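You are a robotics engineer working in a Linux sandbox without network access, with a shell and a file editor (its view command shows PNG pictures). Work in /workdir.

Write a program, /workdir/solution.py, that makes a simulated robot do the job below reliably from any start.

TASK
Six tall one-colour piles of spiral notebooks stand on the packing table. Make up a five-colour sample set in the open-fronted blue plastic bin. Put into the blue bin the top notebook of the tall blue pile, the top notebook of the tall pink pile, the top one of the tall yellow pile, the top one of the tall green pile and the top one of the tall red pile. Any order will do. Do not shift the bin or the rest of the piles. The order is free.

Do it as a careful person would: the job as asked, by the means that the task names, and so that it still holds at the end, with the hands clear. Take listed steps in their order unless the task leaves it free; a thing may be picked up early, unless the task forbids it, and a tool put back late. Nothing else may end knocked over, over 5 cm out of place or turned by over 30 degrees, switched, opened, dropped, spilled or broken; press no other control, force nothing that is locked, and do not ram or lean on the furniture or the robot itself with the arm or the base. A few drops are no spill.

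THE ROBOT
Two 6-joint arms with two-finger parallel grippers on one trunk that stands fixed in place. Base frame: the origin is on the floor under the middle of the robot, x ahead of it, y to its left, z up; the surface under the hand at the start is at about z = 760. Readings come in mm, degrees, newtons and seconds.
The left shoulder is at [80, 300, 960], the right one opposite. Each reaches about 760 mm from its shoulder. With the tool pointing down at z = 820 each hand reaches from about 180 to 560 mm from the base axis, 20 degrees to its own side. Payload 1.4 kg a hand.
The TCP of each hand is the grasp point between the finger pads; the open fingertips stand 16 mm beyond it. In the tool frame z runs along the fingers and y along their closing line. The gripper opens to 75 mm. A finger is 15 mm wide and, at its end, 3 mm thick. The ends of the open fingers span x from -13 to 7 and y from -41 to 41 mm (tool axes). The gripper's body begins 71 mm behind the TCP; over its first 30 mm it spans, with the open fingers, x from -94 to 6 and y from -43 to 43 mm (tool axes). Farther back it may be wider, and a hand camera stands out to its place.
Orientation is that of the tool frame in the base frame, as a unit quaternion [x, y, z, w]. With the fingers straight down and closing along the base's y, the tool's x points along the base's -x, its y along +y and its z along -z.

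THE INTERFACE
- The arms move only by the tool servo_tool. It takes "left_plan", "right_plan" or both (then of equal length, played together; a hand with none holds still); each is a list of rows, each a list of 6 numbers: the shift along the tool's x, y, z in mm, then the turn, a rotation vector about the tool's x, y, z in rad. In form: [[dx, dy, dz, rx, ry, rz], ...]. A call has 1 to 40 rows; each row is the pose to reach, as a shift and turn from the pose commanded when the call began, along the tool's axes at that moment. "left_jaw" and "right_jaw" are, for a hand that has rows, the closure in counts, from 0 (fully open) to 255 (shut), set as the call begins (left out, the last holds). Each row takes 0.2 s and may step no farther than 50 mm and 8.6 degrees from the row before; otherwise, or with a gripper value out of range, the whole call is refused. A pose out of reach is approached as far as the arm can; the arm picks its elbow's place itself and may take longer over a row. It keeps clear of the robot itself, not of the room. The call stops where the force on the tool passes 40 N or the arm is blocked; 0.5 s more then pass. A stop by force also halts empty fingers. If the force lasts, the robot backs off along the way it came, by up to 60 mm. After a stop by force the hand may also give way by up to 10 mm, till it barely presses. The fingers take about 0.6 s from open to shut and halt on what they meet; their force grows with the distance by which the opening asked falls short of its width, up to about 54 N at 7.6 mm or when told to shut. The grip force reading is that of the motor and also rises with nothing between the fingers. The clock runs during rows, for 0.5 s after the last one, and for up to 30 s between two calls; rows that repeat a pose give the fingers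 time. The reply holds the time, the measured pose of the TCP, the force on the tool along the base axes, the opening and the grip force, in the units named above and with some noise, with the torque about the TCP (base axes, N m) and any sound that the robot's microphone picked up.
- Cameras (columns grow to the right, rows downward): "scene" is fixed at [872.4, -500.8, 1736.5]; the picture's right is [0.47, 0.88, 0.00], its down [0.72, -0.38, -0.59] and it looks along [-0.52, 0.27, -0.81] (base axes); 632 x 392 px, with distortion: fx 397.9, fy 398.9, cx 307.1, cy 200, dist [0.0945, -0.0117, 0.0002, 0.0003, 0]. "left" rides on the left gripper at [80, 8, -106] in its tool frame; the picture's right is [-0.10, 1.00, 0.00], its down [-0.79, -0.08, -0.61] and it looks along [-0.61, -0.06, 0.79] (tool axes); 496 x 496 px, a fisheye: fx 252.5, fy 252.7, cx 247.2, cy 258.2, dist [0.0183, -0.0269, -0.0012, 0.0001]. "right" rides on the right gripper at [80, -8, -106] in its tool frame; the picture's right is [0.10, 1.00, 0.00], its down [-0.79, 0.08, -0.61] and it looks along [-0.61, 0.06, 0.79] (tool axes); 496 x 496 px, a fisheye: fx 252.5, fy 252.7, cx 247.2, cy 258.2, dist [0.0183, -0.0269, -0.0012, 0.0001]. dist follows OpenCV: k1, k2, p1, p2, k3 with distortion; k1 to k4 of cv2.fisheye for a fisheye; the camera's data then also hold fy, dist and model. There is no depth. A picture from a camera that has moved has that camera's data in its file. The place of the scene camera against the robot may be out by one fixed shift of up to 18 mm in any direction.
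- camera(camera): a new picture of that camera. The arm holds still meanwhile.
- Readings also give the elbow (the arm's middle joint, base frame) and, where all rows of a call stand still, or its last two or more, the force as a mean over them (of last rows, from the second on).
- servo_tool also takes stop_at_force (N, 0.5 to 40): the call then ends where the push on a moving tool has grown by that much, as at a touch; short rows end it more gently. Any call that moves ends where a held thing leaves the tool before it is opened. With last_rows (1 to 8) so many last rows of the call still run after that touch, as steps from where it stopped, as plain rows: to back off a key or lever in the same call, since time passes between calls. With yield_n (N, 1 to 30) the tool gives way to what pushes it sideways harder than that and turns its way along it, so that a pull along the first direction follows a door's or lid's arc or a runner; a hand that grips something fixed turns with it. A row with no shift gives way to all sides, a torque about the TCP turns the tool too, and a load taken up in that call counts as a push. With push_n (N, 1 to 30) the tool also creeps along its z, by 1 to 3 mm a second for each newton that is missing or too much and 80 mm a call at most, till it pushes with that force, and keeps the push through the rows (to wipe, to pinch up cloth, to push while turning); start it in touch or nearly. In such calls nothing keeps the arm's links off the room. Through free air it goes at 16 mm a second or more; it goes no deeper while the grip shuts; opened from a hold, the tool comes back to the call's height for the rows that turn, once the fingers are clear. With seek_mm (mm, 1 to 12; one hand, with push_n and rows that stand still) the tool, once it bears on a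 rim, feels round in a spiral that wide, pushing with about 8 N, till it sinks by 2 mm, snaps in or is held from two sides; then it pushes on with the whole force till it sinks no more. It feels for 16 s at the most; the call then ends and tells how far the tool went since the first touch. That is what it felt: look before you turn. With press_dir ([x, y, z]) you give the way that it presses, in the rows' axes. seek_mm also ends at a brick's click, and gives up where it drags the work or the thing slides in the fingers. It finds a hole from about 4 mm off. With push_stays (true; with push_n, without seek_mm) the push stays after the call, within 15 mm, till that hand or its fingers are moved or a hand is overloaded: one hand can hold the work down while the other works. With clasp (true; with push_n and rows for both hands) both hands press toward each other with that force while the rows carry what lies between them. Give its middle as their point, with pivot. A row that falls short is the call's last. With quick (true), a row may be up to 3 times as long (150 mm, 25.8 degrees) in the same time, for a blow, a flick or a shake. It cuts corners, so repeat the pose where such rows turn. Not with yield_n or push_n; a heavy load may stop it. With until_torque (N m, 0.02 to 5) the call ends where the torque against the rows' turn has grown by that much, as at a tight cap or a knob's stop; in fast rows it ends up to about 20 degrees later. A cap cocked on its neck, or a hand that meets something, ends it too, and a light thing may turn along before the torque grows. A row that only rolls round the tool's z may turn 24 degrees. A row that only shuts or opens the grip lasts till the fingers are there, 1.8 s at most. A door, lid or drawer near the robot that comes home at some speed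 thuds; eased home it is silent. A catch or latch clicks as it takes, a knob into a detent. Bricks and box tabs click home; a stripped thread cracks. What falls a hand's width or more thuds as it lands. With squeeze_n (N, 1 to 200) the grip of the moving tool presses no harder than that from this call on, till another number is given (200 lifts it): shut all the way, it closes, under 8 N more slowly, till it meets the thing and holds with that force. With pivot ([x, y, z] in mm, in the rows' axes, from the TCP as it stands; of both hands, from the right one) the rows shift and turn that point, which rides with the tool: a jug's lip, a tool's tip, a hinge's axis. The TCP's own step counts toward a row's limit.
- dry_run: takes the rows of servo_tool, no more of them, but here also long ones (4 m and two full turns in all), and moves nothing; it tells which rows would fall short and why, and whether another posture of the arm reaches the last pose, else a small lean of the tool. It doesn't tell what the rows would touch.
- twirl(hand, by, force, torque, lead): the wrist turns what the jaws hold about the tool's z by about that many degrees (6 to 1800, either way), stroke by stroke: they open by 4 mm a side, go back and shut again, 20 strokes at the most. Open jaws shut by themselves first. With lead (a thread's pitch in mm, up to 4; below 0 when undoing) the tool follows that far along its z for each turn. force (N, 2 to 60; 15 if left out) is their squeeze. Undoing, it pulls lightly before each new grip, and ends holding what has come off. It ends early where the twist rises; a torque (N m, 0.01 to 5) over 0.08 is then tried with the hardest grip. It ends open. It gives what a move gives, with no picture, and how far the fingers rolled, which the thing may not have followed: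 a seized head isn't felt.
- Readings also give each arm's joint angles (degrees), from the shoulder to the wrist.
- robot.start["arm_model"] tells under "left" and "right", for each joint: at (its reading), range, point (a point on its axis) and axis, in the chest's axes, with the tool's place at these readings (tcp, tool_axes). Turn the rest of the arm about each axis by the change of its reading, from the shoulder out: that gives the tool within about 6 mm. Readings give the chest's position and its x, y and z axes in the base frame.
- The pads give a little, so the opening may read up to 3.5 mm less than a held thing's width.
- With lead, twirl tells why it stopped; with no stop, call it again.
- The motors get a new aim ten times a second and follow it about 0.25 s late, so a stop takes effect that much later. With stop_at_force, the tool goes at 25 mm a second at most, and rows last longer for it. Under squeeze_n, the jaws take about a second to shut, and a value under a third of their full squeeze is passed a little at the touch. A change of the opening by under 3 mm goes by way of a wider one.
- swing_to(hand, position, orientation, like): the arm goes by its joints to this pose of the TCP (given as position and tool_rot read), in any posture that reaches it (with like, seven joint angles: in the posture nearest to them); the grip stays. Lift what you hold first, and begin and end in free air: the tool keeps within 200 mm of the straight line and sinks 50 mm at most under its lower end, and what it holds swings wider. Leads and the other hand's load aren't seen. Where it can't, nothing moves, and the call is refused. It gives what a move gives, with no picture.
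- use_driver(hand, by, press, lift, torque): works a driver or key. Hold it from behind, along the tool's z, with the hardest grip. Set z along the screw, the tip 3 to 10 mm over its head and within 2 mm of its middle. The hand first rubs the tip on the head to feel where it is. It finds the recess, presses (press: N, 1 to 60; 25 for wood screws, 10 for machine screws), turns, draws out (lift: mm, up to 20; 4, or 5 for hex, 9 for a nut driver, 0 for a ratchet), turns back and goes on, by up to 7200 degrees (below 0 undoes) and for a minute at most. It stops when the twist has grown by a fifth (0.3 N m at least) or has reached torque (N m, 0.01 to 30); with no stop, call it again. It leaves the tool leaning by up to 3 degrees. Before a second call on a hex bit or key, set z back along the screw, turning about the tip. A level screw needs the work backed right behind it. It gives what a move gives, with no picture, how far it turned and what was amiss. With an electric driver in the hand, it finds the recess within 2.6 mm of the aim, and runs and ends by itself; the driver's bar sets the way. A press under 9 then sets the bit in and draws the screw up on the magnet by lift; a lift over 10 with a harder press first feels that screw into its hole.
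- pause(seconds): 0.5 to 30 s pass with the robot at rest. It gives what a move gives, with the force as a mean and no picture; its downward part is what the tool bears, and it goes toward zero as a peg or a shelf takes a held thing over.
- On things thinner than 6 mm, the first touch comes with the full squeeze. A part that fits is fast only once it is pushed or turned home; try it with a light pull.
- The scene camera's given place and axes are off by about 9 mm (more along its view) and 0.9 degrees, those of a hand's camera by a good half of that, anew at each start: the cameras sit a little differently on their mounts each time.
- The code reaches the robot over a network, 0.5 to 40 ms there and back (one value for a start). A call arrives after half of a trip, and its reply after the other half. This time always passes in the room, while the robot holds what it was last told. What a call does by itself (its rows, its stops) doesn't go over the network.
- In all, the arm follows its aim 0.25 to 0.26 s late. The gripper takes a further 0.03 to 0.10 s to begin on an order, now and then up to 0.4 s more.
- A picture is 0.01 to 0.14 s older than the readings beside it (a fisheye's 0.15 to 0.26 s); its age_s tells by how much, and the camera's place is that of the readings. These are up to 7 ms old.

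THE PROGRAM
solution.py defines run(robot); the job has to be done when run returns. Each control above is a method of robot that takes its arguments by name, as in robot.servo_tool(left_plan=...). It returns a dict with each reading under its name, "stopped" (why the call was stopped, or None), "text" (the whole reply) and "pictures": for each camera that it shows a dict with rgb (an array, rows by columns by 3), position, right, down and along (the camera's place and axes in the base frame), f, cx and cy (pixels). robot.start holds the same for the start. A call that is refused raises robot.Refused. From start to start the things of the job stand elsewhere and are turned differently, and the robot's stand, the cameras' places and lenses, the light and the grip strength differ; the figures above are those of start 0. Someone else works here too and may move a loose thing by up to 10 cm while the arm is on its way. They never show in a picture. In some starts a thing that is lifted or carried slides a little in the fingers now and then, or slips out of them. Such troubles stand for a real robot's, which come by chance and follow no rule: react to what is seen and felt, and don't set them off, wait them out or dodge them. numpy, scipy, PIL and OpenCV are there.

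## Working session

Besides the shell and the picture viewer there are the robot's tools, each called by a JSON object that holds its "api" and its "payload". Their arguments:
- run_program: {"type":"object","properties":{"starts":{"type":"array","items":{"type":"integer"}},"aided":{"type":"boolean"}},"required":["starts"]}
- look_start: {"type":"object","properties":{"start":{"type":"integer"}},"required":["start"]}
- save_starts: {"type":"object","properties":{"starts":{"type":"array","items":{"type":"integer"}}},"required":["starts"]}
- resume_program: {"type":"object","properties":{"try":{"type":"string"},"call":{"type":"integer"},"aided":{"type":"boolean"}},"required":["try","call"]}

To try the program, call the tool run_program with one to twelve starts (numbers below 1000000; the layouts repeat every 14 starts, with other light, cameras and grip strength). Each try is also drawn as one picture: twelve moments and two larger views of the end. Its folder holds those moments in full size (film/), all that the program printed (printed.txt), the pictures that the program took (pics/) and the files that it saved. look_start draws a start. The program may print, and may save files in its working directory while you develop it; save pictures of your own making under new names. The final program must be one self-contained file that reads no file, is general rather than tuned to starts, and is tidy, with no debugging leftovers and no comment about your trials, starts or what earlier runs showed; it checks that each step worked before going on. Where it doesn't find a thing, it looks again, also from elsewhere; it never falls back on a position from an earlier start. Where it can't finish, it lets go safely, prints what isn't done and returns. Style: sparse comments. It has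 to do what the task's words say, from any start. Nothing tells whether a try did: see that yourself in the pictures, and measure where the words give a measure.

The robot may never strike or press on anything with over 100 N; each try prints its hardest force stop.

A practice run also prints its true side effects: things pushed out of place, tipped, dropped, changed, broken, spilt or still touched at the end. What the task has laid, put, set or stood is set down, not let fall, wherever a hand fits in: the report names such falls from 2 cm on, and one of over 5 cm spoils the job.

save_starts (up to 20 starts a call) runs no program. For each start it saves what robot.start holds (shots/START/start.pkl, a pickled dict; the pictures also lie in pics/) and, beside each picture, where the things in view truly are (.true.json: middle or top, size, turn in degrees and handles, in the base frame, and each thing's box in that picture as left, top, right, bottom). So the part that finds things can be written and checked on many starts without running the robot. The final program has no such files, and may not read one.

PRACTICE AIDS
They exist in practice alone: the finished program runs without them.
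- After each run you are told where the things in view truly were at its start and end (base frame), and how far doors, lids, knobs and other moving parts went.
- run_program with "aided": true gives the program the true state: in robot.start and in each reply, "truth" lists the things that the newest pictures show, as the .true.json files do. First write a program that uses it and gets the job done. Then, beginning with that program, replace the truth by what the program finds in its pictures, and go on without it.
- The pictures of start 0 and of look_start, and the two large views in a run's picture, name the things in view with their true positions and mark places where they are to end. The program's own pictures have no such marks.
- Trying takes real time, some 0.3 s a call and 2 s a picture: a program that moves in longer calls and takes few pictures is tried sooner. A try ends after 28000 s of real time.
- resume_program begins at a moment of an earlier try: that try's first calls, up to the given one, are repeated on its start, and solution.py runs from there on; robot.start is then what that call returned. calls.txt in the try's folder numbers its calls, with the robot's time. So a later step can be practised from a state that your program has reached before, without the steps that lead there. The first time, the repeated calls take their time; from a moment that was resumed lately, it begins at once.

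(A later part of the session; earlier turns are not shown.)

{"api": "resume_program", "payload": {"try": "038_start1", "call": 417, "aided": true}}

```text
start 1: the program ran to its end; ended at 810 s after 80 calls; force stops 0; side effects: pink notebook is still touched; pink notebook cover is still touched; red notebook was dropped, not set down; spiral notebook was let fall 17 cm into its place; picture: runs/040_start1/film.png
truly, at the start (base frame, mm): spiral notebook middle [715.0, -175.0, 906.0], turned 90.0 degrees; parts bin middle [321.0, -118.0, 822.0], turned 180.0 degrees; spiral notebook middle [720.0, -72.0, 906.0], turned 90.0 degrees; spiral notebook middle [715.0, 42.0, 896.0], turned 90.0 degrees; spiral notebook middle [719.0, 272.0, 924.0], turned 90.0 degrees; spiral notebook middle [714.0, 162.0, 916.0], turned 90.0 degrees; far ear of the mailer box flap middle [572.0, -399.0, 826.0], turned to 0.0 degrees (shut 95.0, open 0.0); mailer box flap middle [681.0, -395.0, 826.0], turned to 0.1 degrees (shut 100.0, open 0.0); notebook cover middle [719.0, 276.0, 928.0], turned to -0.0 degrees (shut 0.0, open 185.0); notebook cover middle [714.0, 167.0, 919.0], turned to -0.0 degrees (shut 0.0, open 185.0); notebook cover middle [715.0, -170.0, 910.0], turned to -0.0 degrees (shut 0.0, open 185.0); stiff spiral notebook middle [744.0, 286.0, 870.0], turned -92.0 degrees; stiff spiral notebook middle [743.0, 270.0, 896.0], turned 88.0 degrees; spiral notebook middle [744.0, 286.0, 905.0], turned -94.0 degrees; notebook cover middle [744.0, 281.0, 909.0], turned to -0.0 degrees (shut 0.0, open 185.0); spiral notebook middle [743.0, 269.0, 913.0], turned 86.0 degrees
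truly, at the end (base frame, mm): parts bin middle [321.0, -118.0, 822.0], turned 180.0 degrees; spiral notebook middle [558.0, -46.0, 902.0], turned 92.0 degrees; spiral notebook middle [298.0, -75.0, 779.0], turned 175.0 degrees; spiral notebook middle [349.0, -169.0, 791.0], turned 180.0 degrees; spiral notebook middle [317.0, -160.0, 787.0], turned 4.0 degrees; notebook cover middle [558.0, -41.0, 905.0], turned to -0.0 degrees (shut 0.0, open 185.0); notebook cover middle [750.0, -61.0, 891.0], turned to -0.0 degrees (shut 0.0, open 185.0); notebook cover middle [753.0, -67.0, 900.0], turned to -0.0 degrees (shut 0.0, open 185.0); spiral notebook middle [753.0, -72.0, 896.0], turned 93.0 degrees; spiral notebook middle [749.0, -56.0, 887.0], turned -87.0 degrees; stiff spiral notebook middle [751.0, -70.0, 878.0], turned 95.0 degrees; spiral notebook middle [740.0, -163.0, 887.0], turned -78.0 degrees; stiff spiral notebook middle [749.0, -54.0, 870.0], turned -86.0 degrees; stiff spiral notebook middle [749.0, -69.0, 861.0], turned 92.0 degrees; notebook cover middle [741.0, -168.0, 891.0], turned to -0.0 degrees (shut 0.0, open 185.0); stiff spiral notebook middle [741.0, -161.0, 870.0], turned -79.0 degrees
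truly, parts that move: far ear of the mailer box flap turns from 95 (shut) to 0 (open) degrees: 0 at the start, 0 to 0 on the way, 0 at the end; mailer box flap turns from 100 (shut) to 0 (open) degrees: 0.1 at the start, 0.1 to 0.1 on the way, 0.1 at the end; notebook cover turns from 0 (shut) to 185 (open) degrees: -0 at the start, -0 to -0 on the way, -0 at the end; notebook cover turns from 0 (shut) to 185 (open) degrees: -0 at the start, -0 to -0 on the way, -0 at the end; notebook cover turns from 0 (shut) to 185 (open) degrees: -0 at the start, -0 to -0 on the way, -0 at the end; notebook cover turns from 0 (shut) to 185 (open) degrees: -0 at the start, -0 to -0 on the way, -0 at the end; notebook cover turns from 0 (shut) to 185 (open) degrees: -0 at the start, -0 to -0 on the way, -0 at the end; notebook cover turns from 0 (shut) to 185 (open) degrees: -0 at the start, -0 to -0 on the way, -0 at the end
pink: no hand gets at the fallen notebook
TypeError("argument of type 'NoneType' is not iterable")
```

```bash
cd /workdir; ls; ls runs | tail -8; cat runs/040_start1/notes.txt | tail -60; cat runs/040_start1/printed.txt | tail
```

```text
dev
pics
runs
shots
solution.py
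start0
tmp
036_start157
037_start0
037_start1
037_start2
038_start1
038_start2
039_start157
040_start1
  true bin ([321.0, -118.0, 822.0], 180.0)
   way 0.84 0.62 0.22
survey 0.84 ['blue', 'pink', 'yellow', 'green', 'red']
fallen -1 0.84 (array([642.8, -53.1, 804.6]), 12, 50)
  true [([659.0, -41.0, 821.0], 94.0, 109)]
touch None
SETBACK pink no hand gets at the fallen notebook
fallen -1 0.91 (array([647.4, -45.6, 820.9]), -3, 67)
  true [([659.0, -41.0, 821.0], 94.0, 109)]
touch ('right', 1, array([-0., -0., -1.]), False)
   way 0.77 0.76 0.24
bin 0.77 [ 14.4 -12.7  -0.6  -2.   -1.4  -0.5]
   bias [ 0.1  0.1 -0.  -1.7  0.3 -0.3] [ 0.   0.   0.6 -0.8 -0.3 -0. ]
touch ('right', 1, array([-0., -0., -1.]), False)
fallen -1 0.87 (array([663.9, -43.5, 817.3]), 0, 70)
  true [([659.0, -41.0, 821.0], 94.0, 109)]
   bias [ 0.1  0.1 -0.  -1.7  0.3 -0.3] [  3.1   0.9 -16.8  -2.5  -2.6   1.4] [663.9 -43.5 817.3   1.8 -69.6   1.2]
close 0.84 [ 0.7  2.5  0.4  0.4 -0.4 -0.1]
close 0.80 [ 1.4 -1.1 -0.7 -0.2 -0.2 -0.1]
pressed 20 1.60 [ 2.7  0.7 -3.2]
rubbed 0.00 [ 4.9  3.  -4.9]
fallen 1 0.87 (array([561.2, -58.6, 760.2]), 1, 2)
  true [([567.0, -47.0, 765.0], 93.0, 1)]
touch ('right', 22, array([ 0.3,  0.5, -0.8]), False)
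fallen 1 0.81 (array([569.7, -45. , 770.3]), 2, 1)
  true [([567.0, -47.0, 765.0], 93.0, 1)]
   bias [ 0.1  0.3 -0.1 -1.9  0.3 -0.4] [10.2 12.9  0.3 -0.8  0.9  0.7] [571.1 -45.4 769.3  -0.8   0.9   2.2]
close 0.78 [0.6 1.7 0.2 0.1 0.  0.2]
close 0.79 [ 1.4 -0.3 -0.6  0.4  0.6  0.3]
    0 6.40 5.20 [4.8 2.5 1.7]
    0 6.40 4.20 [6.  2.8 0.9]
    0 6.40 -0.80 [7.  4.1 1.2]
gap 11.60
lay 6 301.12 106.12
Traceback (most recent call last):
  File "solution.py", line 1849, in run
    try: _run(spy)
         ~~~~^^^^^
  File "solution.py", line 1897, in _run
    with reported(colour): Rescue(job, colour).carry_out()
                           ~~~~~~~~~~~~~~~~~~~~~~~~~~~~~^^
  File "solution.py", line 1800, in carry_out
    self.lay(arm)
    ~~~~~~~~^^^^^
  File "solution.py", line 1778, in lay
    job.travel(arm, max(shift(0, 0, 45) @ poses.hover, poses.hover, key=lambda T: min(arm.kin.margin(T), 3)))
    ~~~~~~~~~~^^^^^^^^^^^^^^^^^^^^^^^^^^^^^^^^^^^^^^^^^^^^^^^^^^^^^^^^^^^^^^^^^^^^^^^^^^^^^^^^^^^^^^^^^^^^^^^
  File "solution.py", line 1866, in travel
    if arm.load is not None and DROP['colour'] in DROP['todo']:
                                ^^^^^^^^^^^^^^^^^^^^^^^^^^^^^^
TypeError: argument of type 'NoneType' is not iterable

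wall 876.18 [105.73353433609009, 25.181958436965942] 22.13
pink: no hand gets at the fallen notebook
TypeError("argument of type 'NoneType' is not iterable")
```

```bash
cd /workdir/dev; wc -l kin.py cam.py see.py plan.py fall.py arm.py job.py drop.py xr.py dbg.py; cat build.sh db.sh xr.py drop.py
```

```text
  132 kin.py
   69 cam.py
  448 see.py
  207 plan.py
  139 fall.py
  159 arm.py
  659 job.py
   31 drop.py
   18 xr.py
   41 dbg.py
 1903 total
cd /workdir/dev
if [ "$1" = final ]; then cat kin.py cam.py see.py plan.py fall.py arm.py job.py | python3 strip.py > ../solution.py
else cat kin.py cam.py see.py plan.py fall.py arm.py job.py dbg.py > ../solution.py; fi
cd /workdir/dev; (cat kin.py cam.py see.py plan.py fall.py arm.py job.py dbg.py; echo "NDROP = $1"; cat drop.py) > ../solution.py
# usage: python3 xr.py start colour[,colour] stack arm
import sys,subprocess
a=sys.argv[1:]; __name__='x'; exec(open('t23.py').read())
B,_=truth(int(a[0])%14+42)
subprocess.run('sh db.sh 0',shell=True)
open('../solution.py','a').write('''
def _run(spy):
    spy.start = dict(spy.start)
    if 'left' not in spy.start.get('pictures', {}) or 'right' not in spy.start['pictures']:
        spy.start['pictures'] = {c: spy.camera(camera=c)['pictures'][c] for c in ('left', 'right')}
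    job = Job(spy); job.survey()
    job.books = {c: np.array(T) for c, T in %r.items()}
    job.stack = [shift(20, 0, 10)] * %s
    for colour in %r:
        job.lifted_from[colour] = (job.arms[%s],)
        with reported(colour): Rescue(job, colour).carry_out()
    job.park(); print(job.done)
'''%({c:T.round(3).tolist() for c,T in B.items()},a[2],a[1].split(','),a[3]))

import random
_transfer, _travel, _play2 = Job.transfer, Job.travel, Arm.play
DROP = {'todo': None, 'colour': None, 'row': None}
def transfer(self, colour):
    if DROP['todo'] is None:
        random.seed(); DROP['todo'] = set(random.sample(list(HUES), NDROP * ('truth' in self.robot.start)))
    DROP['colour'] = colour
    return _transfer(self, colour)
def travel(self, arm, goal):
    if arm.load is not None and DROP['colour'] in DROP['todo']:
        DROP['todo'].discard(DROP['colour']); DROP['row'] = random.randint(1, 8)
    return _travel(self, arm, goal)
def play(self, path, jaw=None, **k):
    row, DROP['row'] = DROP['row'], None
    if row and len(path) > 12:
        _play2(self, path[:row], None)
        self.grip(jaw_for(random.choice([14, 18, 25])), 5); self.grip(255)
        note('DROPPED', DROP['colour'], row, self.opening)
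        if not self.holds():
            self.pinched = None
            raise Setback('practice drop')
        path = path[row:]
    return _play2(self, path, jaw, **k)
Job.transfer, Job.travel, Arm.play = transfer, travel, play
_spot = Rescue.spot
def spot(self, *a):
    try: return _spot(self, *a)
    finally:
        note('  true', [(u['centre'], u['yaw'], u['tilt']) for u in LOG[-1][1].get('truth', []) if u['name'] == 'spiral notebook' and u['centre'][2] < 850 and clearance(np.r_[u['centre'], 0][None], [bin_block(self.job.bin, 0)]) > 0])
Rescue.spot = spot
```

```bash
cd /workdir/dev; cat job.py
```

```text
PILE_TOP = 912.0
TRIES, LIFTS, NIP_TRIES = 3, 4, 6


def side_by_side(A, B):
    x, y, _ = apply(inv(A), B[:3, 3])
    return 70 < abs(y) < 560 and abs(x) < 25 + 0.12 * abs(y) and gap(levelled(A), levelled(B))[1] < 21


def find_piles(view):
    """The top notebook of each pile in a wide view; those that stand in one row count more."""
    found = {c: notebook_places(view, c, shift(550, 0, PILE_TOP), 700, range(-90, 91, 10), 3) for c in HUES}

    def merit(colour, score, T):
        beside = [max([s for s, other in found[c] if side_by_side(T, other)], default=0) for c in HUES if c != colour]
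        return score + 0.3 * sum(beside)

    best = {c: max([(merit(c, s, T), T) for s, T in found[c]], key=lambda f: f[0], default=(0, None)) for c in HUES}
    return {c: T for c, (score, T) in best.items() if score > 1.0}


def notebook_near(view, colour, guess, radius):
    """The best fit within this radius, from one start after another until a fit is beyond doubt."""
    def starts():
        headings, readings = heading_of(guess) + np.array([-10, 0, 10]), (view, view.in_glare())
        for rise, seen in product((0, -10, 10, -20, 20, -32, 32), readings):
            for _, T in notebook_places(seen, colour, shift(*guess[:3, 3] + rise * UP), radius, headings, 1):
                yield seen, T
        for x, y, seen in product((0, -18, 18), (0, -18, 18), readings):
            yield seen, guess @ shift(x, y)

    best = guess, 0.0
    for seen, start in starts():
        T, score = fit_notebook(seen, colour, start, [30, 30, 30, 5, 5, 10])
        if score < 0.35 or cover_colour(view, T) != colour:
            continue
        T, score = fit_notebook(seen, colour, T, [30, 30, 30, 5, 5, 10], scales=(1.4, 1.1, 0.8))
        score -= 0.02 * max(0, gap(T, levelled(T))[1] - 7) + 0.01 * max(0, abs(T[2, 3] - PILE_TOP) - 35)
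        best = max(best, (T, score), key=lambda fit: fit[1])
        if best[1] > 0.72:
            break
    return best


def standing(T, height=BENCH):
    return pose(turn(UP, heading_of(T)), [T[0, 3], T[1, 3], height])


def fallen_notebook(view, colour, planes, boxes):
    """The best fit of a notebook that rests on the table outside the boxes: its pose, its face and the score."""
    def possible(T, doubt):
        return abs(face_corners(T)[:, 2].min() - LYING) < doubt and clearance(np.r_[T[:3, 3], 0][None], boxes) > 0

    best = None, 1, 0.0
    for seen, (plane, radius) in product((view, view.in_glare()), planes):
        starts = [(match, T, face) for face in (1, -1)
                  for match, T in notebook_places(seen, colour, plane, radius, range(0, 360, 12), 8, face)
                  if possible(T, 60)]
        for _, T, face in sorted(starts, key=lambda start: -start[0])[:4]:
            T, score = fit_notebook(seen, colour, T, [30, 30, 30, 8, 8, 10], face=face)
            if score > 0.35 and cover_colour(view, T) == colour:
                T, score = fit_notebook(seen, colour, T, [30, 30, 30, 8, 8, 10], (1.4, 1.1, 0.8), face)
                best = max(best, (T, face, score * possible(T, 50)), key=lambda fit: fit[2])
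            if best[2] > 0.75:
                return best
    return best


def bin_near(view, guess, radius, spread):
    """The bin within this radius; it counts as unmoved unless another place fits clearly better."""
    steps = np.arange(-radius, radius + 1, 45)
    T, score = best_bin(view, [guess @ shift(x, y) for x in steps for y in steps], spread)
    if radius and T is not None:
        T, score = best_bin(view, [standing(T) @ spin(UP, deg) for deg in (-12, 0, 12)], spread)
    unmoved = best_bin(view, [guess], [3, 3, 2, 0.5, 0.5, 1], rough=())
    return unmoved if unmoved[1] > max(0.6, score - 0.08) else (T, score)


def wide_spread(view):
    return [60, 60, 15, 3, 3, 40] if view.fisheye else [60, 60, 10, 1, 1, 40]


def bin_anywhere(view, books):
    """The best bin in a wide view; blue things out of reach, among the piles or half out of sight don't count."""
    def possible(point, spare):
        within = np.hypot(point[0] - 80, abs(point[1]) - 300) < 720 + spare
        return within and (not books or clearance(np.r_[point, 70][None], pile_boxes(books.values())) > -spare)

    def in_sight(T):
        return sample(view.free, view.project(apply(T, bin_walls()))).mean() > 0.5

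    fits = [best_bin(view, [pose(turn(UP, heading), spot) for heading in range(0, 360, 30)], wide_spread(view))
            for spot in blue_spots(view) if possible(spot, 80)]
    return max([(T, score) for T, score in fits if score and possible(T[:3, 3], 0) and in_sight(T)],
               key=lambda fit: fit[1], default=(None, 0.0))


@contextmanager
def reported(what):
    try:
        yield
    except (Setback, np.linalg.LinAlgError, cv2.error) as setback:
        print(f"{what}: {setback}")
        note("SETBACK", what, setback)


class Job:
    def __init__(self, robot):
        self.robot = robot
        self.arms = [Arm(robot, "left"), Arm(robot, "right")]
        self.active = None
        self.bin, self.backward, self.hover, self.stack = None, np.zeros(3), None, []
        self.books, self.from_afar, self.tried = {}, set(), {colour: [] for colour in HUES}
        self.waiting, self.done = list(HUES), []
        self.lifted_from = {}
        self.lookouts = cycle(product(self.arms, (15, -20, -55)))

    def scene(self):
        return View(self.robot.camera(camera="scene")["pictures"]["scene"])

    def boxes(self):
        return pile_boxes(self.books.values()) + [CHEST]

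    def travel(self, arm, goal):
        if self.active is not arm:
            self.park()
        self.active = arm
        arm.travel(goal, self.boxes() + [TABLES] + ([] if self.bin is None else [bin_block(self.bin, 20)]))

    def park(self):
        if self.active:
            self.travel(self.active, self.active.rest)
        self.active = None

    def views(self, hands_only):
        """Pictures from one place after another; the hands go on from where their last search ended."""
        if not hands_only:
            self.park()
            yield self.scene()
        for arm, yaw in islice(self.lookouts, 6):
            if arm.load is None:
                self.travel(arm, arm.lookout(yaw))
                yield arm.look()

    def survey(self):
        for arm in self.arms:
            self.active = arm
            arm.way_out = [shift(0, 0, 90) @ arm.now]
            self.park()
        view = self.scene()
        self.books = find_piles(view)
        self.from_afar = set(self.books)
        T, score = self.search_bin(view)
        note("survey", score, list(self.books))
        if score > 0.55:
            self.bin = standing(T)

    def right_way_round(self, view, T, score, spread):
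        """The bin's ends look alike from some places, so every picture has its say on which is the back."""
        if T is None:
            return T, score
        turned, rival = best_bin(view, [T @ spin(UP, 180) @ shift(x) for x in (-25, 25)], spread)
        if max(score, rival) > 0.5:
            self.backward += (score - rival) * T[:3, 0]
        note("   way", score, rival, float(self.backward @ T[:3, 0]))
        return (T, score) if self.backward @ T[:3, 0] >= 0 else (turned, rival)

    def search_bin(self, view):
        return self.right_way_round(view, *bin_anywhere(view, self.books), wide_spread(view))

    def find_bin(self, hands_only=False):
        for view in self.views(hands_only):
            T, score = self.search_bin(view)
            note("find_bin", score)
            if score > 0.55:
                self.bin = standing(T)
                return view
        raise Setback("the bin is nowhere to be seen")

    def find_pile(self, colour):
        for view in self.views(hands_only=False):
            found = find_piles(view)
            note("find_pile", list(found))
            if colour in found and (colour not in self.books or gap(found[colour], self.books[colour])[0] > 40):
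                self.books = found | self.books | {colour: found[colour]}
                return
        raise Setback("its pile is nowhere to be seen")

    def see_bin(self, arm, guess, radius):
        view = arm.look()
        spread = [10, 10, 3, 0.6, 0.6, 4] if arm.sightings else [30, 30, 12, 3, 3, 10]
        T, score = self.right_way_round(view, *bin_near(view, guess, radius, spread), spread)
        note("bin", score, offset(guess, T) if T is not None else None)
        if score < 0.5:
            T, score = self.search_bin(view)
            note("anywhere", score)
        if score < 0.5:
            self.find_bin(hands_only=not arm.sightings)
            raise Setback("the bin was not where it had seemed to be")
        far, angle = gap(T, guess)
        same = angle < 12 and far < (40 if arm.sightings else 80)
        T = arm.learn(T, self.bin if same else standing(T), np.array([20, 20, 4, 2, 2, 4]))
        view.T = arm.now @ arm.camera.mount
        self.bin = standing(T)
        note("   bias", arm.kin.bias, offset(self.bin, T))
        return T, view

    def choose(self, colour):
        """The arm, grasp and placing that suit both this notebook and the bin best."""
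        boxes, places = self.boxes(), {}
        best, least = None, np.inf
        for (base, grasp), arm in product(GRASPS, self.arms):
            base += 1.5 * (self.active not in (None, arm))
            base += sum(1.5 * (a is arm) + 2.5 * (g.side == grasp.side) + (g == grasp) for a, g in self.tried[colour])
            if base >= least or arm.holds():
                continue
            cost = base + pick_cost(arm.kin, self.books[colour], grasp, boxes + [bin_block(self.bin, 20)])
            key = arm, grasp.side, grasp.skew
            if cost < least and key not in places:
                places[key] = best_place(arm.kin, self.bin, self.stack, hold(grasp), boxes, least - base)
            if cost < least and places[key][0] and cost + places[key][2] < least:
                best, least = (arm, grasp, places[key][1]), cost + places[key][2]
        if best is None:
            found = find_piles(self.find_bin(hands_only=True))
            self.books |= {c: found[c] for c in self.from_afar & found.keys()}
            raise Setback("no arm reaches both the notebook and the bin")
        note("choose", best[0].side, best[1], least)
        return best

    def approach(self, colour):
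        """Brings a hand above the notebook and finds it there."""
        if self.bin is None:
            self.find_bin()
        if colour not in self.books:
            self.find_pile(colour)
        for _ in range(5):
            guess = self.books[colour]
            arm, grasp, placing = self.choose(colour)
            self.hover = placing.hover
            if not arm.sightings:
                self.travel(arm, shift(0, 0, 20) @ self.hover)
                self.see_bin(arm, self.bin, 90)
                continue
            self.travel(arm, pick_poses(guess, grasp).above)
            view = arm.look()
            book, score = notebook_near(view, colour, guess, 60)
            if score < 0.62:
                book, score = notebook_near(view, colour, guess, 160)
            note("above", colour, arm.side, grasp, score, offset(guess, book))
            if score < 0.62:
                self.tried[colour].append((arm, grasp))
                if len(self.tried[colour]) % 2 == 0:
                    self.find_pile(colour)
                continue
            if gap(guess, book)[0] < 70:
                book = arm.learn(book, guess, np.array([20, 20, 12, 3, 3, 5]))
                view.T = arm.now @ arm.camera.mount
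            note("   bias", arm.kin.bias, offset(guess, book), book[:3, 3])
            self.update_piles(view, colour, book)
            if gap(guess, book)[0] < 50 and pick_cost(arm.kin, book, grasp, [bin_block(self.bin, 10)]) < 7:
                return arm, grasp, book
        raise Setback("no steady view of the notebook")

    def update_piles(self, view, colour, book):
        error = shift(*(book - self.books[colour])[:2, 3])
        if colour in self.from_afar and np.linalg.norm(error[:3, 3]) < 60:
            for other in self.from_afar:
                self.books[other] = error @ self.books[other]
        self.from_afar.discard(colour)
        self.books[colour] = levelled(book)
        for other in HUES.keys() - self.books.keys():
            T, score = notebook_near(view, other, levelled(book), 250)
            note("other", other, score, T[:3, 3])
            if score > 0.55 and side_by_side(book, T):
                self.books[other] = levelled(T)

    def sight(self, arm, colour, book):
        view = arm.look()
        seen, score = fit_notebook(view, colour, book, [10, 10, 10, 3, 3, 4])
        if score < 0.74:
            note("WEAK", score, offset(book, seen))
            seen, score = max((seen, score), notebook_near(view, colour, book, 45), key=lambda fit: fit[1])
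        note("sight", score, offset(book, seen))
        if score < 0.65:
            raise Setback("lost sight of the notebook")
        return seen

    def one_layer_down(self, colour, book):
        """Whether this is the notebook that lay under one that has been lifted and lost."""
        if colour not in self.lifted_from:
            return False
        arm, joints, relative = self.lifted_from[colour]
        ahead, _, above = apply(inv(levelled(arm.kin.forward(joints) @ relative)), book[:3, 3])
        note("again", ahead, above)
        return above < -LAYER / 2 and ahead > 0

    def pinch(self, colour):
        """Creeps up on the notebook, looking again at each stop, and shuts the fingers on its near end."""
        arm, grasp, book = self.approach(colour)
        self.tried[colour].append((arm, grasp))
        for stage, within, steady in (("before", 4, 14), ("edge", 2, 7)):
            for _ in range(3):
                poses = pick_poses(book, grasp)
                arm.way_out = [shift(*-8 * book[:3, 0]) @ poses.before, poses.above]
                arm.settle(getattr(poses, stage), within, step=5 * within)
                book, before = self.sight(arm, colour, book), book
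                note(stage, offset(getattr(poses, stage), arm.now))
                if gap(book, before)[0] < steady:
                    break
            else:
                raise Setback("the notebook shows in a new place each time")
        if self.one_layer_down(colour, book):
            self.waiting.remove(colour)
            raise Setback("the notebook is no longer on its pile")
        sighting = arm, arm.joints, inv(arm.now) @ book
        for _ in range(2):
            poses = pick_poses(book, grasp)
            arm.settle(poses.under, 2.5, step=8)
            pushed = apply(inv(book) @ self.sight(arm, colour, book), NEAR_EDGE) - NEAR_EDGE
            note("under", pushed, offset(poses.under, arm.now))
            if pushed[0] > 10 or abs(pushed[2]) > 6:
                raise Setback("the finger did not get under the notebook")
            if pushed[0] < 3.5:
                break
< truncated lines 327-328 >
...ert(0, poses.under)
        arm.settle(poses.shut, 3, step=8)
        arm.grip(255)
        note("gap", arm.opening)
        if arm.opening > THICK and not arm.holds():
            arm.grip(0)
            raise Setback("the fingers met more than one notebook")
        arm.way_out = [poses.lifted, poses.away]
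        if not arm.holds():
            raise Setback("the fingers missed the notebook")
        self.tried[colour].pop()
        self.lifted_from[colour] = sighting
        arm.pinched, arm.swivel = hold(grasp), 0
        arm.way_in = [arm.kin.inverse(T) for T in pick_poses(book @ shift(-16), grasp)]
        return arm

    def lift(self, colour):
        for _ in range(LIFTS):
            arm = self.pinch(colour)
            with reported(colour):
                arm.withdraw()
            held(arm, "away")
            if arm.holds():
                return arm
        raise Setback("the notebook keeps slipping out of the fingers")

    def put_back(self, arm):
        """Returns the notebook to its pile, as straight as the arm's reach allows."""
        for share in (1, 0.5, 0):
            poses = Pick(*[swivelled(arm.kin.forward(q), share * arm.swivel) for q in arm.way_in])
            if min(map(arm.kin.margin, poses)) > 2:
                break
        self.travel(arm, poses.away)
        arm.settle(poses.lifted, 4)
        arm.settle(poses.shut, 3, step=8)
        arm.grip(0)
        arm.pinched, arm.way_out = None, [poses.under, poses.before, poses.above]

    def placing(self, arm, bin_, favoured=None):
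        lean, poses, _ = best_place(arm.kin, bin_, self.stack, arm.load, self.boxes(), favoured=favoured)
        if poses is None:
            raise Setback("this hand does not get into the bin")
        note(lean, len(poses.lay))
        return lean, poses

    def laying(self, arm, bin_, grip):
        return best_lay(arm.kin, bin_, self.stack, grip, self.boxes())

    def line_up(self, arm):
        """Carries the notebook over the bin, till neither the bin nor the grip as seen calls for another place."""
        bin_ = self.bin
        lean, poses = self.placing(arm, bin_)
        for radius in (90, 0, 0, 0):
            self.travel(arm, poses.hover)
            bin_, view = self.see_bin(arm, bin_, radius)
            arm.swivel = arm.swivel_in(view)
            lean, poses = self.placing(arm, bin_, lean)
            far, angle = gap(arm.now, poses.hover)
            if far < 45 and angle < 12:
                return bin_, lean, poses
        raise Setback("no steady view of the bin and the notebook")

    def place(self, arm):
        """Stands the notebook in the bin, loosens the grip and lets the notebook down on the lower finger."""
        bin_, lean, poses = self.line_up(arm)
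        arm.settle(poses.hover, 6)
        self.hover, arm.way_out = poses.hover, [poses.hover]
        arm.settle(poses.low, 5)
        close, view = self.see_bin(arm, bin_, 0)
        if max(gap(close, bin_)) > 25:
            raise Setback("the bin has moved")
        # From here the wall may hide the notebook's tip, which reads as a swivel the other way.
        if arm.swivel_in(view) > arm.swivel + 12:
            raise Setback("the notebook has turned in the fingers")
        poses = place_poses(arm.kin, close, self.stack, arm.load, lean, self.boxes())[0] or poses
        arm.way_out.insert(0, poses.low)
        arm.settle(shift(0, 0, 16) @ poses.down, 3, step=10)
        arm.glide(shift(0, 0, 6) @ poses.down, step=4)
        lag, sag = arm.lag, arm.sag
        with reported("setting down"):
            arm.glide(poses.deepest, step=3)
        note("deepest", (arm.now - poses.down)[:3, 3], poses.lying[2, 3] + 750)
        held(arm, "down")
        arm.sag = sag
        arm.glide(poses.loose, step=4, lag=lag, jaw=200)
        arm.pinched, arm.way_out = None, poses.out
        self.stack.append(shift(15 * lean.way) @ poses.lying)
        arm.grip(0, 3)
        if poses.lay:
            arm.glide(*poses.lay, step=8)
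            note("laid", offset(poses.lay[-1], arm.now))

    def lies_in_bin(self, arm, colour):
        for rise in (0, 40, 80):
            with reported("looking into the bin"):
                if gap(arm.now, shift(0, 0, rise) @ self.hover)[0] > 25:
                    self.travel(arm, shift(0, 0, rise) @ self.hover)
                bin_, view = self.see_bin(arm, self.bin, 45)
                note("area", area_in_bin(view, colour, bin_))
                if area_in_bin(view, colour, bin_) > 25:
                    return True
        return False

    def transfer(self, colour):
        arm = self.lift(colour)
        placed = len(self.stack)
        for _ in range(TRIES):
            with reported(colour):
                self.place(arm)
            if not arm.holds():
                break
        else:
            return self.put_back(arm)
        if len(self.stack) > placed:
            self.waiting.remove(colour)
        arm.withdraw()
        if not self.lies_in_bin(arm, colour):
            raise Setback("the notebook does not show in the bin")
        self.done.append(colour)
        if colour in self.waiting:
            self.waiting.remove(colour)
            self.stack.append(shift(0, 0, BIN_FLOOR + LAYER * (len(self.stack) + 1)))

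    def work(self):
        tries = dict.fromkeys(HUES, 0)
        while any(tries[colour] < TRIES for colour in self.waiting):
            colour = min(self.waiting, key=lambda c: (tries[c], c not in self.books))
            tries[colour] += 1
            with reported(colour):
                self.transfer(colour)
        for colour in reversed(self.lifted_from):
            if colour not in self.done:
                with reported(colour):
                    Rescue(self, colour).carry_out()

    def finish(self):
        for arm in self.arms:
            if arm.holds():
                with reported("putting back"):
                    self.put_back(arm)
        with reported("parking"):
            self.park()
        missing = [colour for colour in HUES if colour not in self.done]
        print("Not seen in the bin: " + ", ".join(missing) if missing else "All five notebooks lie in the bin.")


class Rescue:
    """Gets a fallen notebook flat and into reach, picks it up by its coil and lays it into the bin."""

    def __init__(self, job, colour):
        self.job, self.colour = job, colour
        self.book, self.face = None, 1
        self.lay_costs, self.tried = {}, []
        dropped_by = job.lifted_from[colour][0]
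        job.lookouts = cycle(product(sorted(job.arms, key=lambda arm: arm is not dropped_by), (-20, 15, -55)))

    def boxes(self):
        return self.job.boxes() + [bin_block(self.job.bin, 0)]

    def spot(self, view, plane, radius):
        """Looks for the notebook on this plane, else leaning on the piles."""
        job = self.job
        slopes = [(standing(job.books[self.colour]) @ shift(x, 0, z) @ spin(LEFT, -deg), 220)
                  for x, z, deg in ((-71, 58, 68), (-86, 49, 52))]
        behind = [(T, np.array([-30, -200, -300]), np.array([900, 200, 0])) for T in job.books.values()]
        book, self.face, score = fallen_notebook(view, self.colour, [(plane, radius)] + slopes,
                                                 behind + [bin_block(job.bin, 0)])
        note("fallen", self.face, score, book is not None and (book[:3, 3], round(heading_of(book)), round(tilt(book))))
        self.book = book if score > 0.65 else None
        return self.book is not None

    def search(self):
        if not any(self.spot(view, shift(450, 0, LYING), 700) for view in self.job.views(hands_only=True)):
            raise Setback("the notebook is nowhere to be seen on the table")
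        if tilt(self.book) < LEANING:
            self.book = standing(self.book, LYING)

    def best_nip(self, book, needed):
        best, least = None, np.inf
        for key in product(self.job.arms, range(len(NIPS))):
            arm, grip = key[0], NIPS[key[1]]
            if self.lay_costs.get(key, 0) >= least:
                continue
            space = slack(arm.kin, standing_off(book, grip), NIP_OPENING, self.boxes())
            if space < needed:
                continue
            if key not in self.lay_costs:
                self.lay_costs[key] = self.job.laying(arm, self.job.bin, grip)[1]
            cost = self.lay_costs[key] + 0.4 * max(0, 25 - space) + 2 * sum(g is grip for g in self.tried)
            if cost < least:
                best, least = Touch(arm, grip, NIP_OPENING, None), cost
        return best

    def next_touch(self):
        arms, book, boxes = self.job.arms, self.book, self.boxes()
        if tilt(book) > LEANING:
            return best_tug(arms, book, boxes)
        flat = standing(book, LYING)
        goals = (T for T in floor_poses(flat, list(self.job.books.values())) if self.best_nip(T, 18))
        return self.best_nip(book, 7) or best_stroke(arms, flat, goals, boxes)

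    def confirmed(self, touch):
        """Finds the notebook from where the touch begins; tells whether it lies as it had seemed to."""
        job, arm, guess = self.job, touch.arm, self.book
        if not arm.sightings:
            job.travel(arm, arm.lookout(-55))
            job.see_bin(arm, job.bin, 90)
            return False
        job.travel(arm, standing_off(guess, touch.hand)[-1])
        if not self.spot(arm.look(), guess, 200):
            raise Setback("lost sight of the fallen notebook")
        if tilt(self.book) < LEANING:
            self.book = arm.learn(self.book, standing(self.book, LYING), np.array([40, 40, 4, 3, 3, 20]))
        note("   bias", arm.kin.bias, offset(guess, self.book), offset(np.eye(4), self.book))
        far, angle = gap(guess, self.book)
        return far < 18 and angle < 10

    def close_in(self, touch):
        """Brings the hand to 10 mm from where it is to touch the notebook, looking on the way."""
        arm, hand, opening, _ = touch
        arm.grip(jaw_for(max(opening, NIP_OPENING)), 3)
        arm.way_out = standing_off(self.book, hand)[-1:]
        for distance in (80, 35):
            arm.settle(*standing_off(self.book, hand, [distance]), 4)
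            book, score = fit_notebook(arm.look(), self.colour, self.book, [10, 10, 10, 3, 3, 4], face=self.face)
            note("close", score, offset(self.book, book))
            if score < 0.62:
                raise Setback("lost sight of the fallen notebook")
            self.book = book
        arm.glide(*standing_off(self.book, hand, [14]), step=10, jaw=jaw_for(opening))
        arm.settle(*standing_off(self.book, hand, [10]), 1, step=5)

    def rub(self, arm, tools):
        """Presses down from the first of these poses and follows the others as much lower."""
        arm.settle(tools[0], 1.5, step=5)
        lag, sag = arm.lag, arm.sag
        sunk = arm.bear_down(arm.borne + 5, 20)
        arm.sag = sag
        note("pressed", sunk, arm.borne, (arm.now - tools[0])[:3, 3])
        with reported("sliding"):
            arm.glide(*[shift(0, 0, -sunk) @ T for T in tools], step=10, lag=lag)
        note("rubbed", arm.borne, (arm.now - tools[-1])[:3, 3])
        arm.sag, arm.way_out = sag, [shift(0, 0, rise) @ arm.now for rise in (30, 70)]

    def nip(self, arm, grip):
        """Closes in stages, with the outer finger kept on the table; a hard squeeze would pop the coil out."""
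        on_coil = self.book @ grip
        self.tried.append(grip)
        sag, force, leeway = arm.sag, arm.borne + 8, 36
        for opening in (18, 14, 0):
            leeway -= arm.bear_down(force, leeway)
            note("   ", leeway, force, arm.borne, (inv(self.book) @ arm.now - grip)[:3, 3])
            arm.grip(jaw_for(opening), 3 if opening else 6, squeeze_n=12)
        arm.sag = sag
        arm.glide(shift(0, 0, 12) @ on_coil, step=8)
        note("gap", arm.opening)
        if not arm.holds():
            raise Setback("the fingers missed the coil")
        arm.way_in = list(map(arm.kin.inverse, standing_off(self.book, grip, (135, 90, 45, 45, 25, 80, 135))))
        arm.pinched, arm.swivel, self.book = grip, 0, None
        arm.withdraw()
        held(arm, "nipped")

    def pick_up(self):
        for _ in range(14):
            if self.book is None:
                self.search()
            touch = self.next_touch()
            note("touch", touch and (touch.arm.side, touch.opening, touch.hand[:3, 2], touch.goal is not None and offset(self.book, touch.goal)))
            if touch is None:
                self.book = None
                raise Setback("no hand gets at the fallen notebook")
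            if not self.confirmed(touch):
                continue
            self.close_in(touch)
            if touch.opening == NIP_OPENING:
                self.nip(touch.arm, touch.hand)
                return touch.arm
            if touch.goal is None:
                self.rub(touch.arm, [T @ self.book @ touch.hand for T in toppling(self.book)])
            else:
                over = shift(0, 0, 10) @ self.book @ touch.hand
                self.rub(touch.arm, [over, touch.goal @ inv(standing(self.book, LYING)) @ over])
            self.book = touch.goal
        raise Setback("the fallen notebook does not come into reach")

    def lay(self, arm):
        job, bin_ = self.job, self.job.bin
        for looks in range(4):
            poses, _ = job.laying(arm, bin_, arm.load)
            if poses is None:
                raise Setback("this hand does not get into the bin")
            far, angle = gap(arm.now, poses.hover)
            note("lay", len(poses.arc), far, angle)
            if looks and far < 60 and angle < 14:
                break
            job.travel(arm, max(shift(0, 0, 45) @ poses.hover, poses.hover, key=lambda T: min(arm.kin.margin(T), 3)))
            bin_, _ = job.see_bin(arm, bin_, 0 if looks else 90)
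        else:
            raise Setback("no steady view of the bin")
        arm.settle(poses.hover, 6)
        job.hover, arm.way_out = poses.hover, [poses.hover]
        held(arm, "hover")
        arm.settle(shift(0, 0, 10) @ poses.arc[0], 3, step=12)
        arm.glide(*poses.arc[1:], step=6)
        held(arm, "laid")
        arm.grip(jaw_for(30))
        arm.pinched, arm.way_out = None, poses.arc[::-1] + [poses.hover]
        job.stack.append(poses.lying)

    def carry_out(self):
        self.search()
        for _ in range(NIP_TRIES):
            with reported(self.colour):
                arm = self.pick_up()
                for _ in range(TRIES):
                    if arm.holds():
                        with reported(self.colour):
                            self.lay(arm)
                if arm.holds():
                    return self.job.put_back(arm)
                arm.withdraw()
                if self.job.lies_in_bin(arm, self.colour):
                    return self.job.done.append(self.colour)


def run(robot):
    job = Job(robot)
    with reported("surveying"):
        job.survey()
    job.work()
    job.finish()
```

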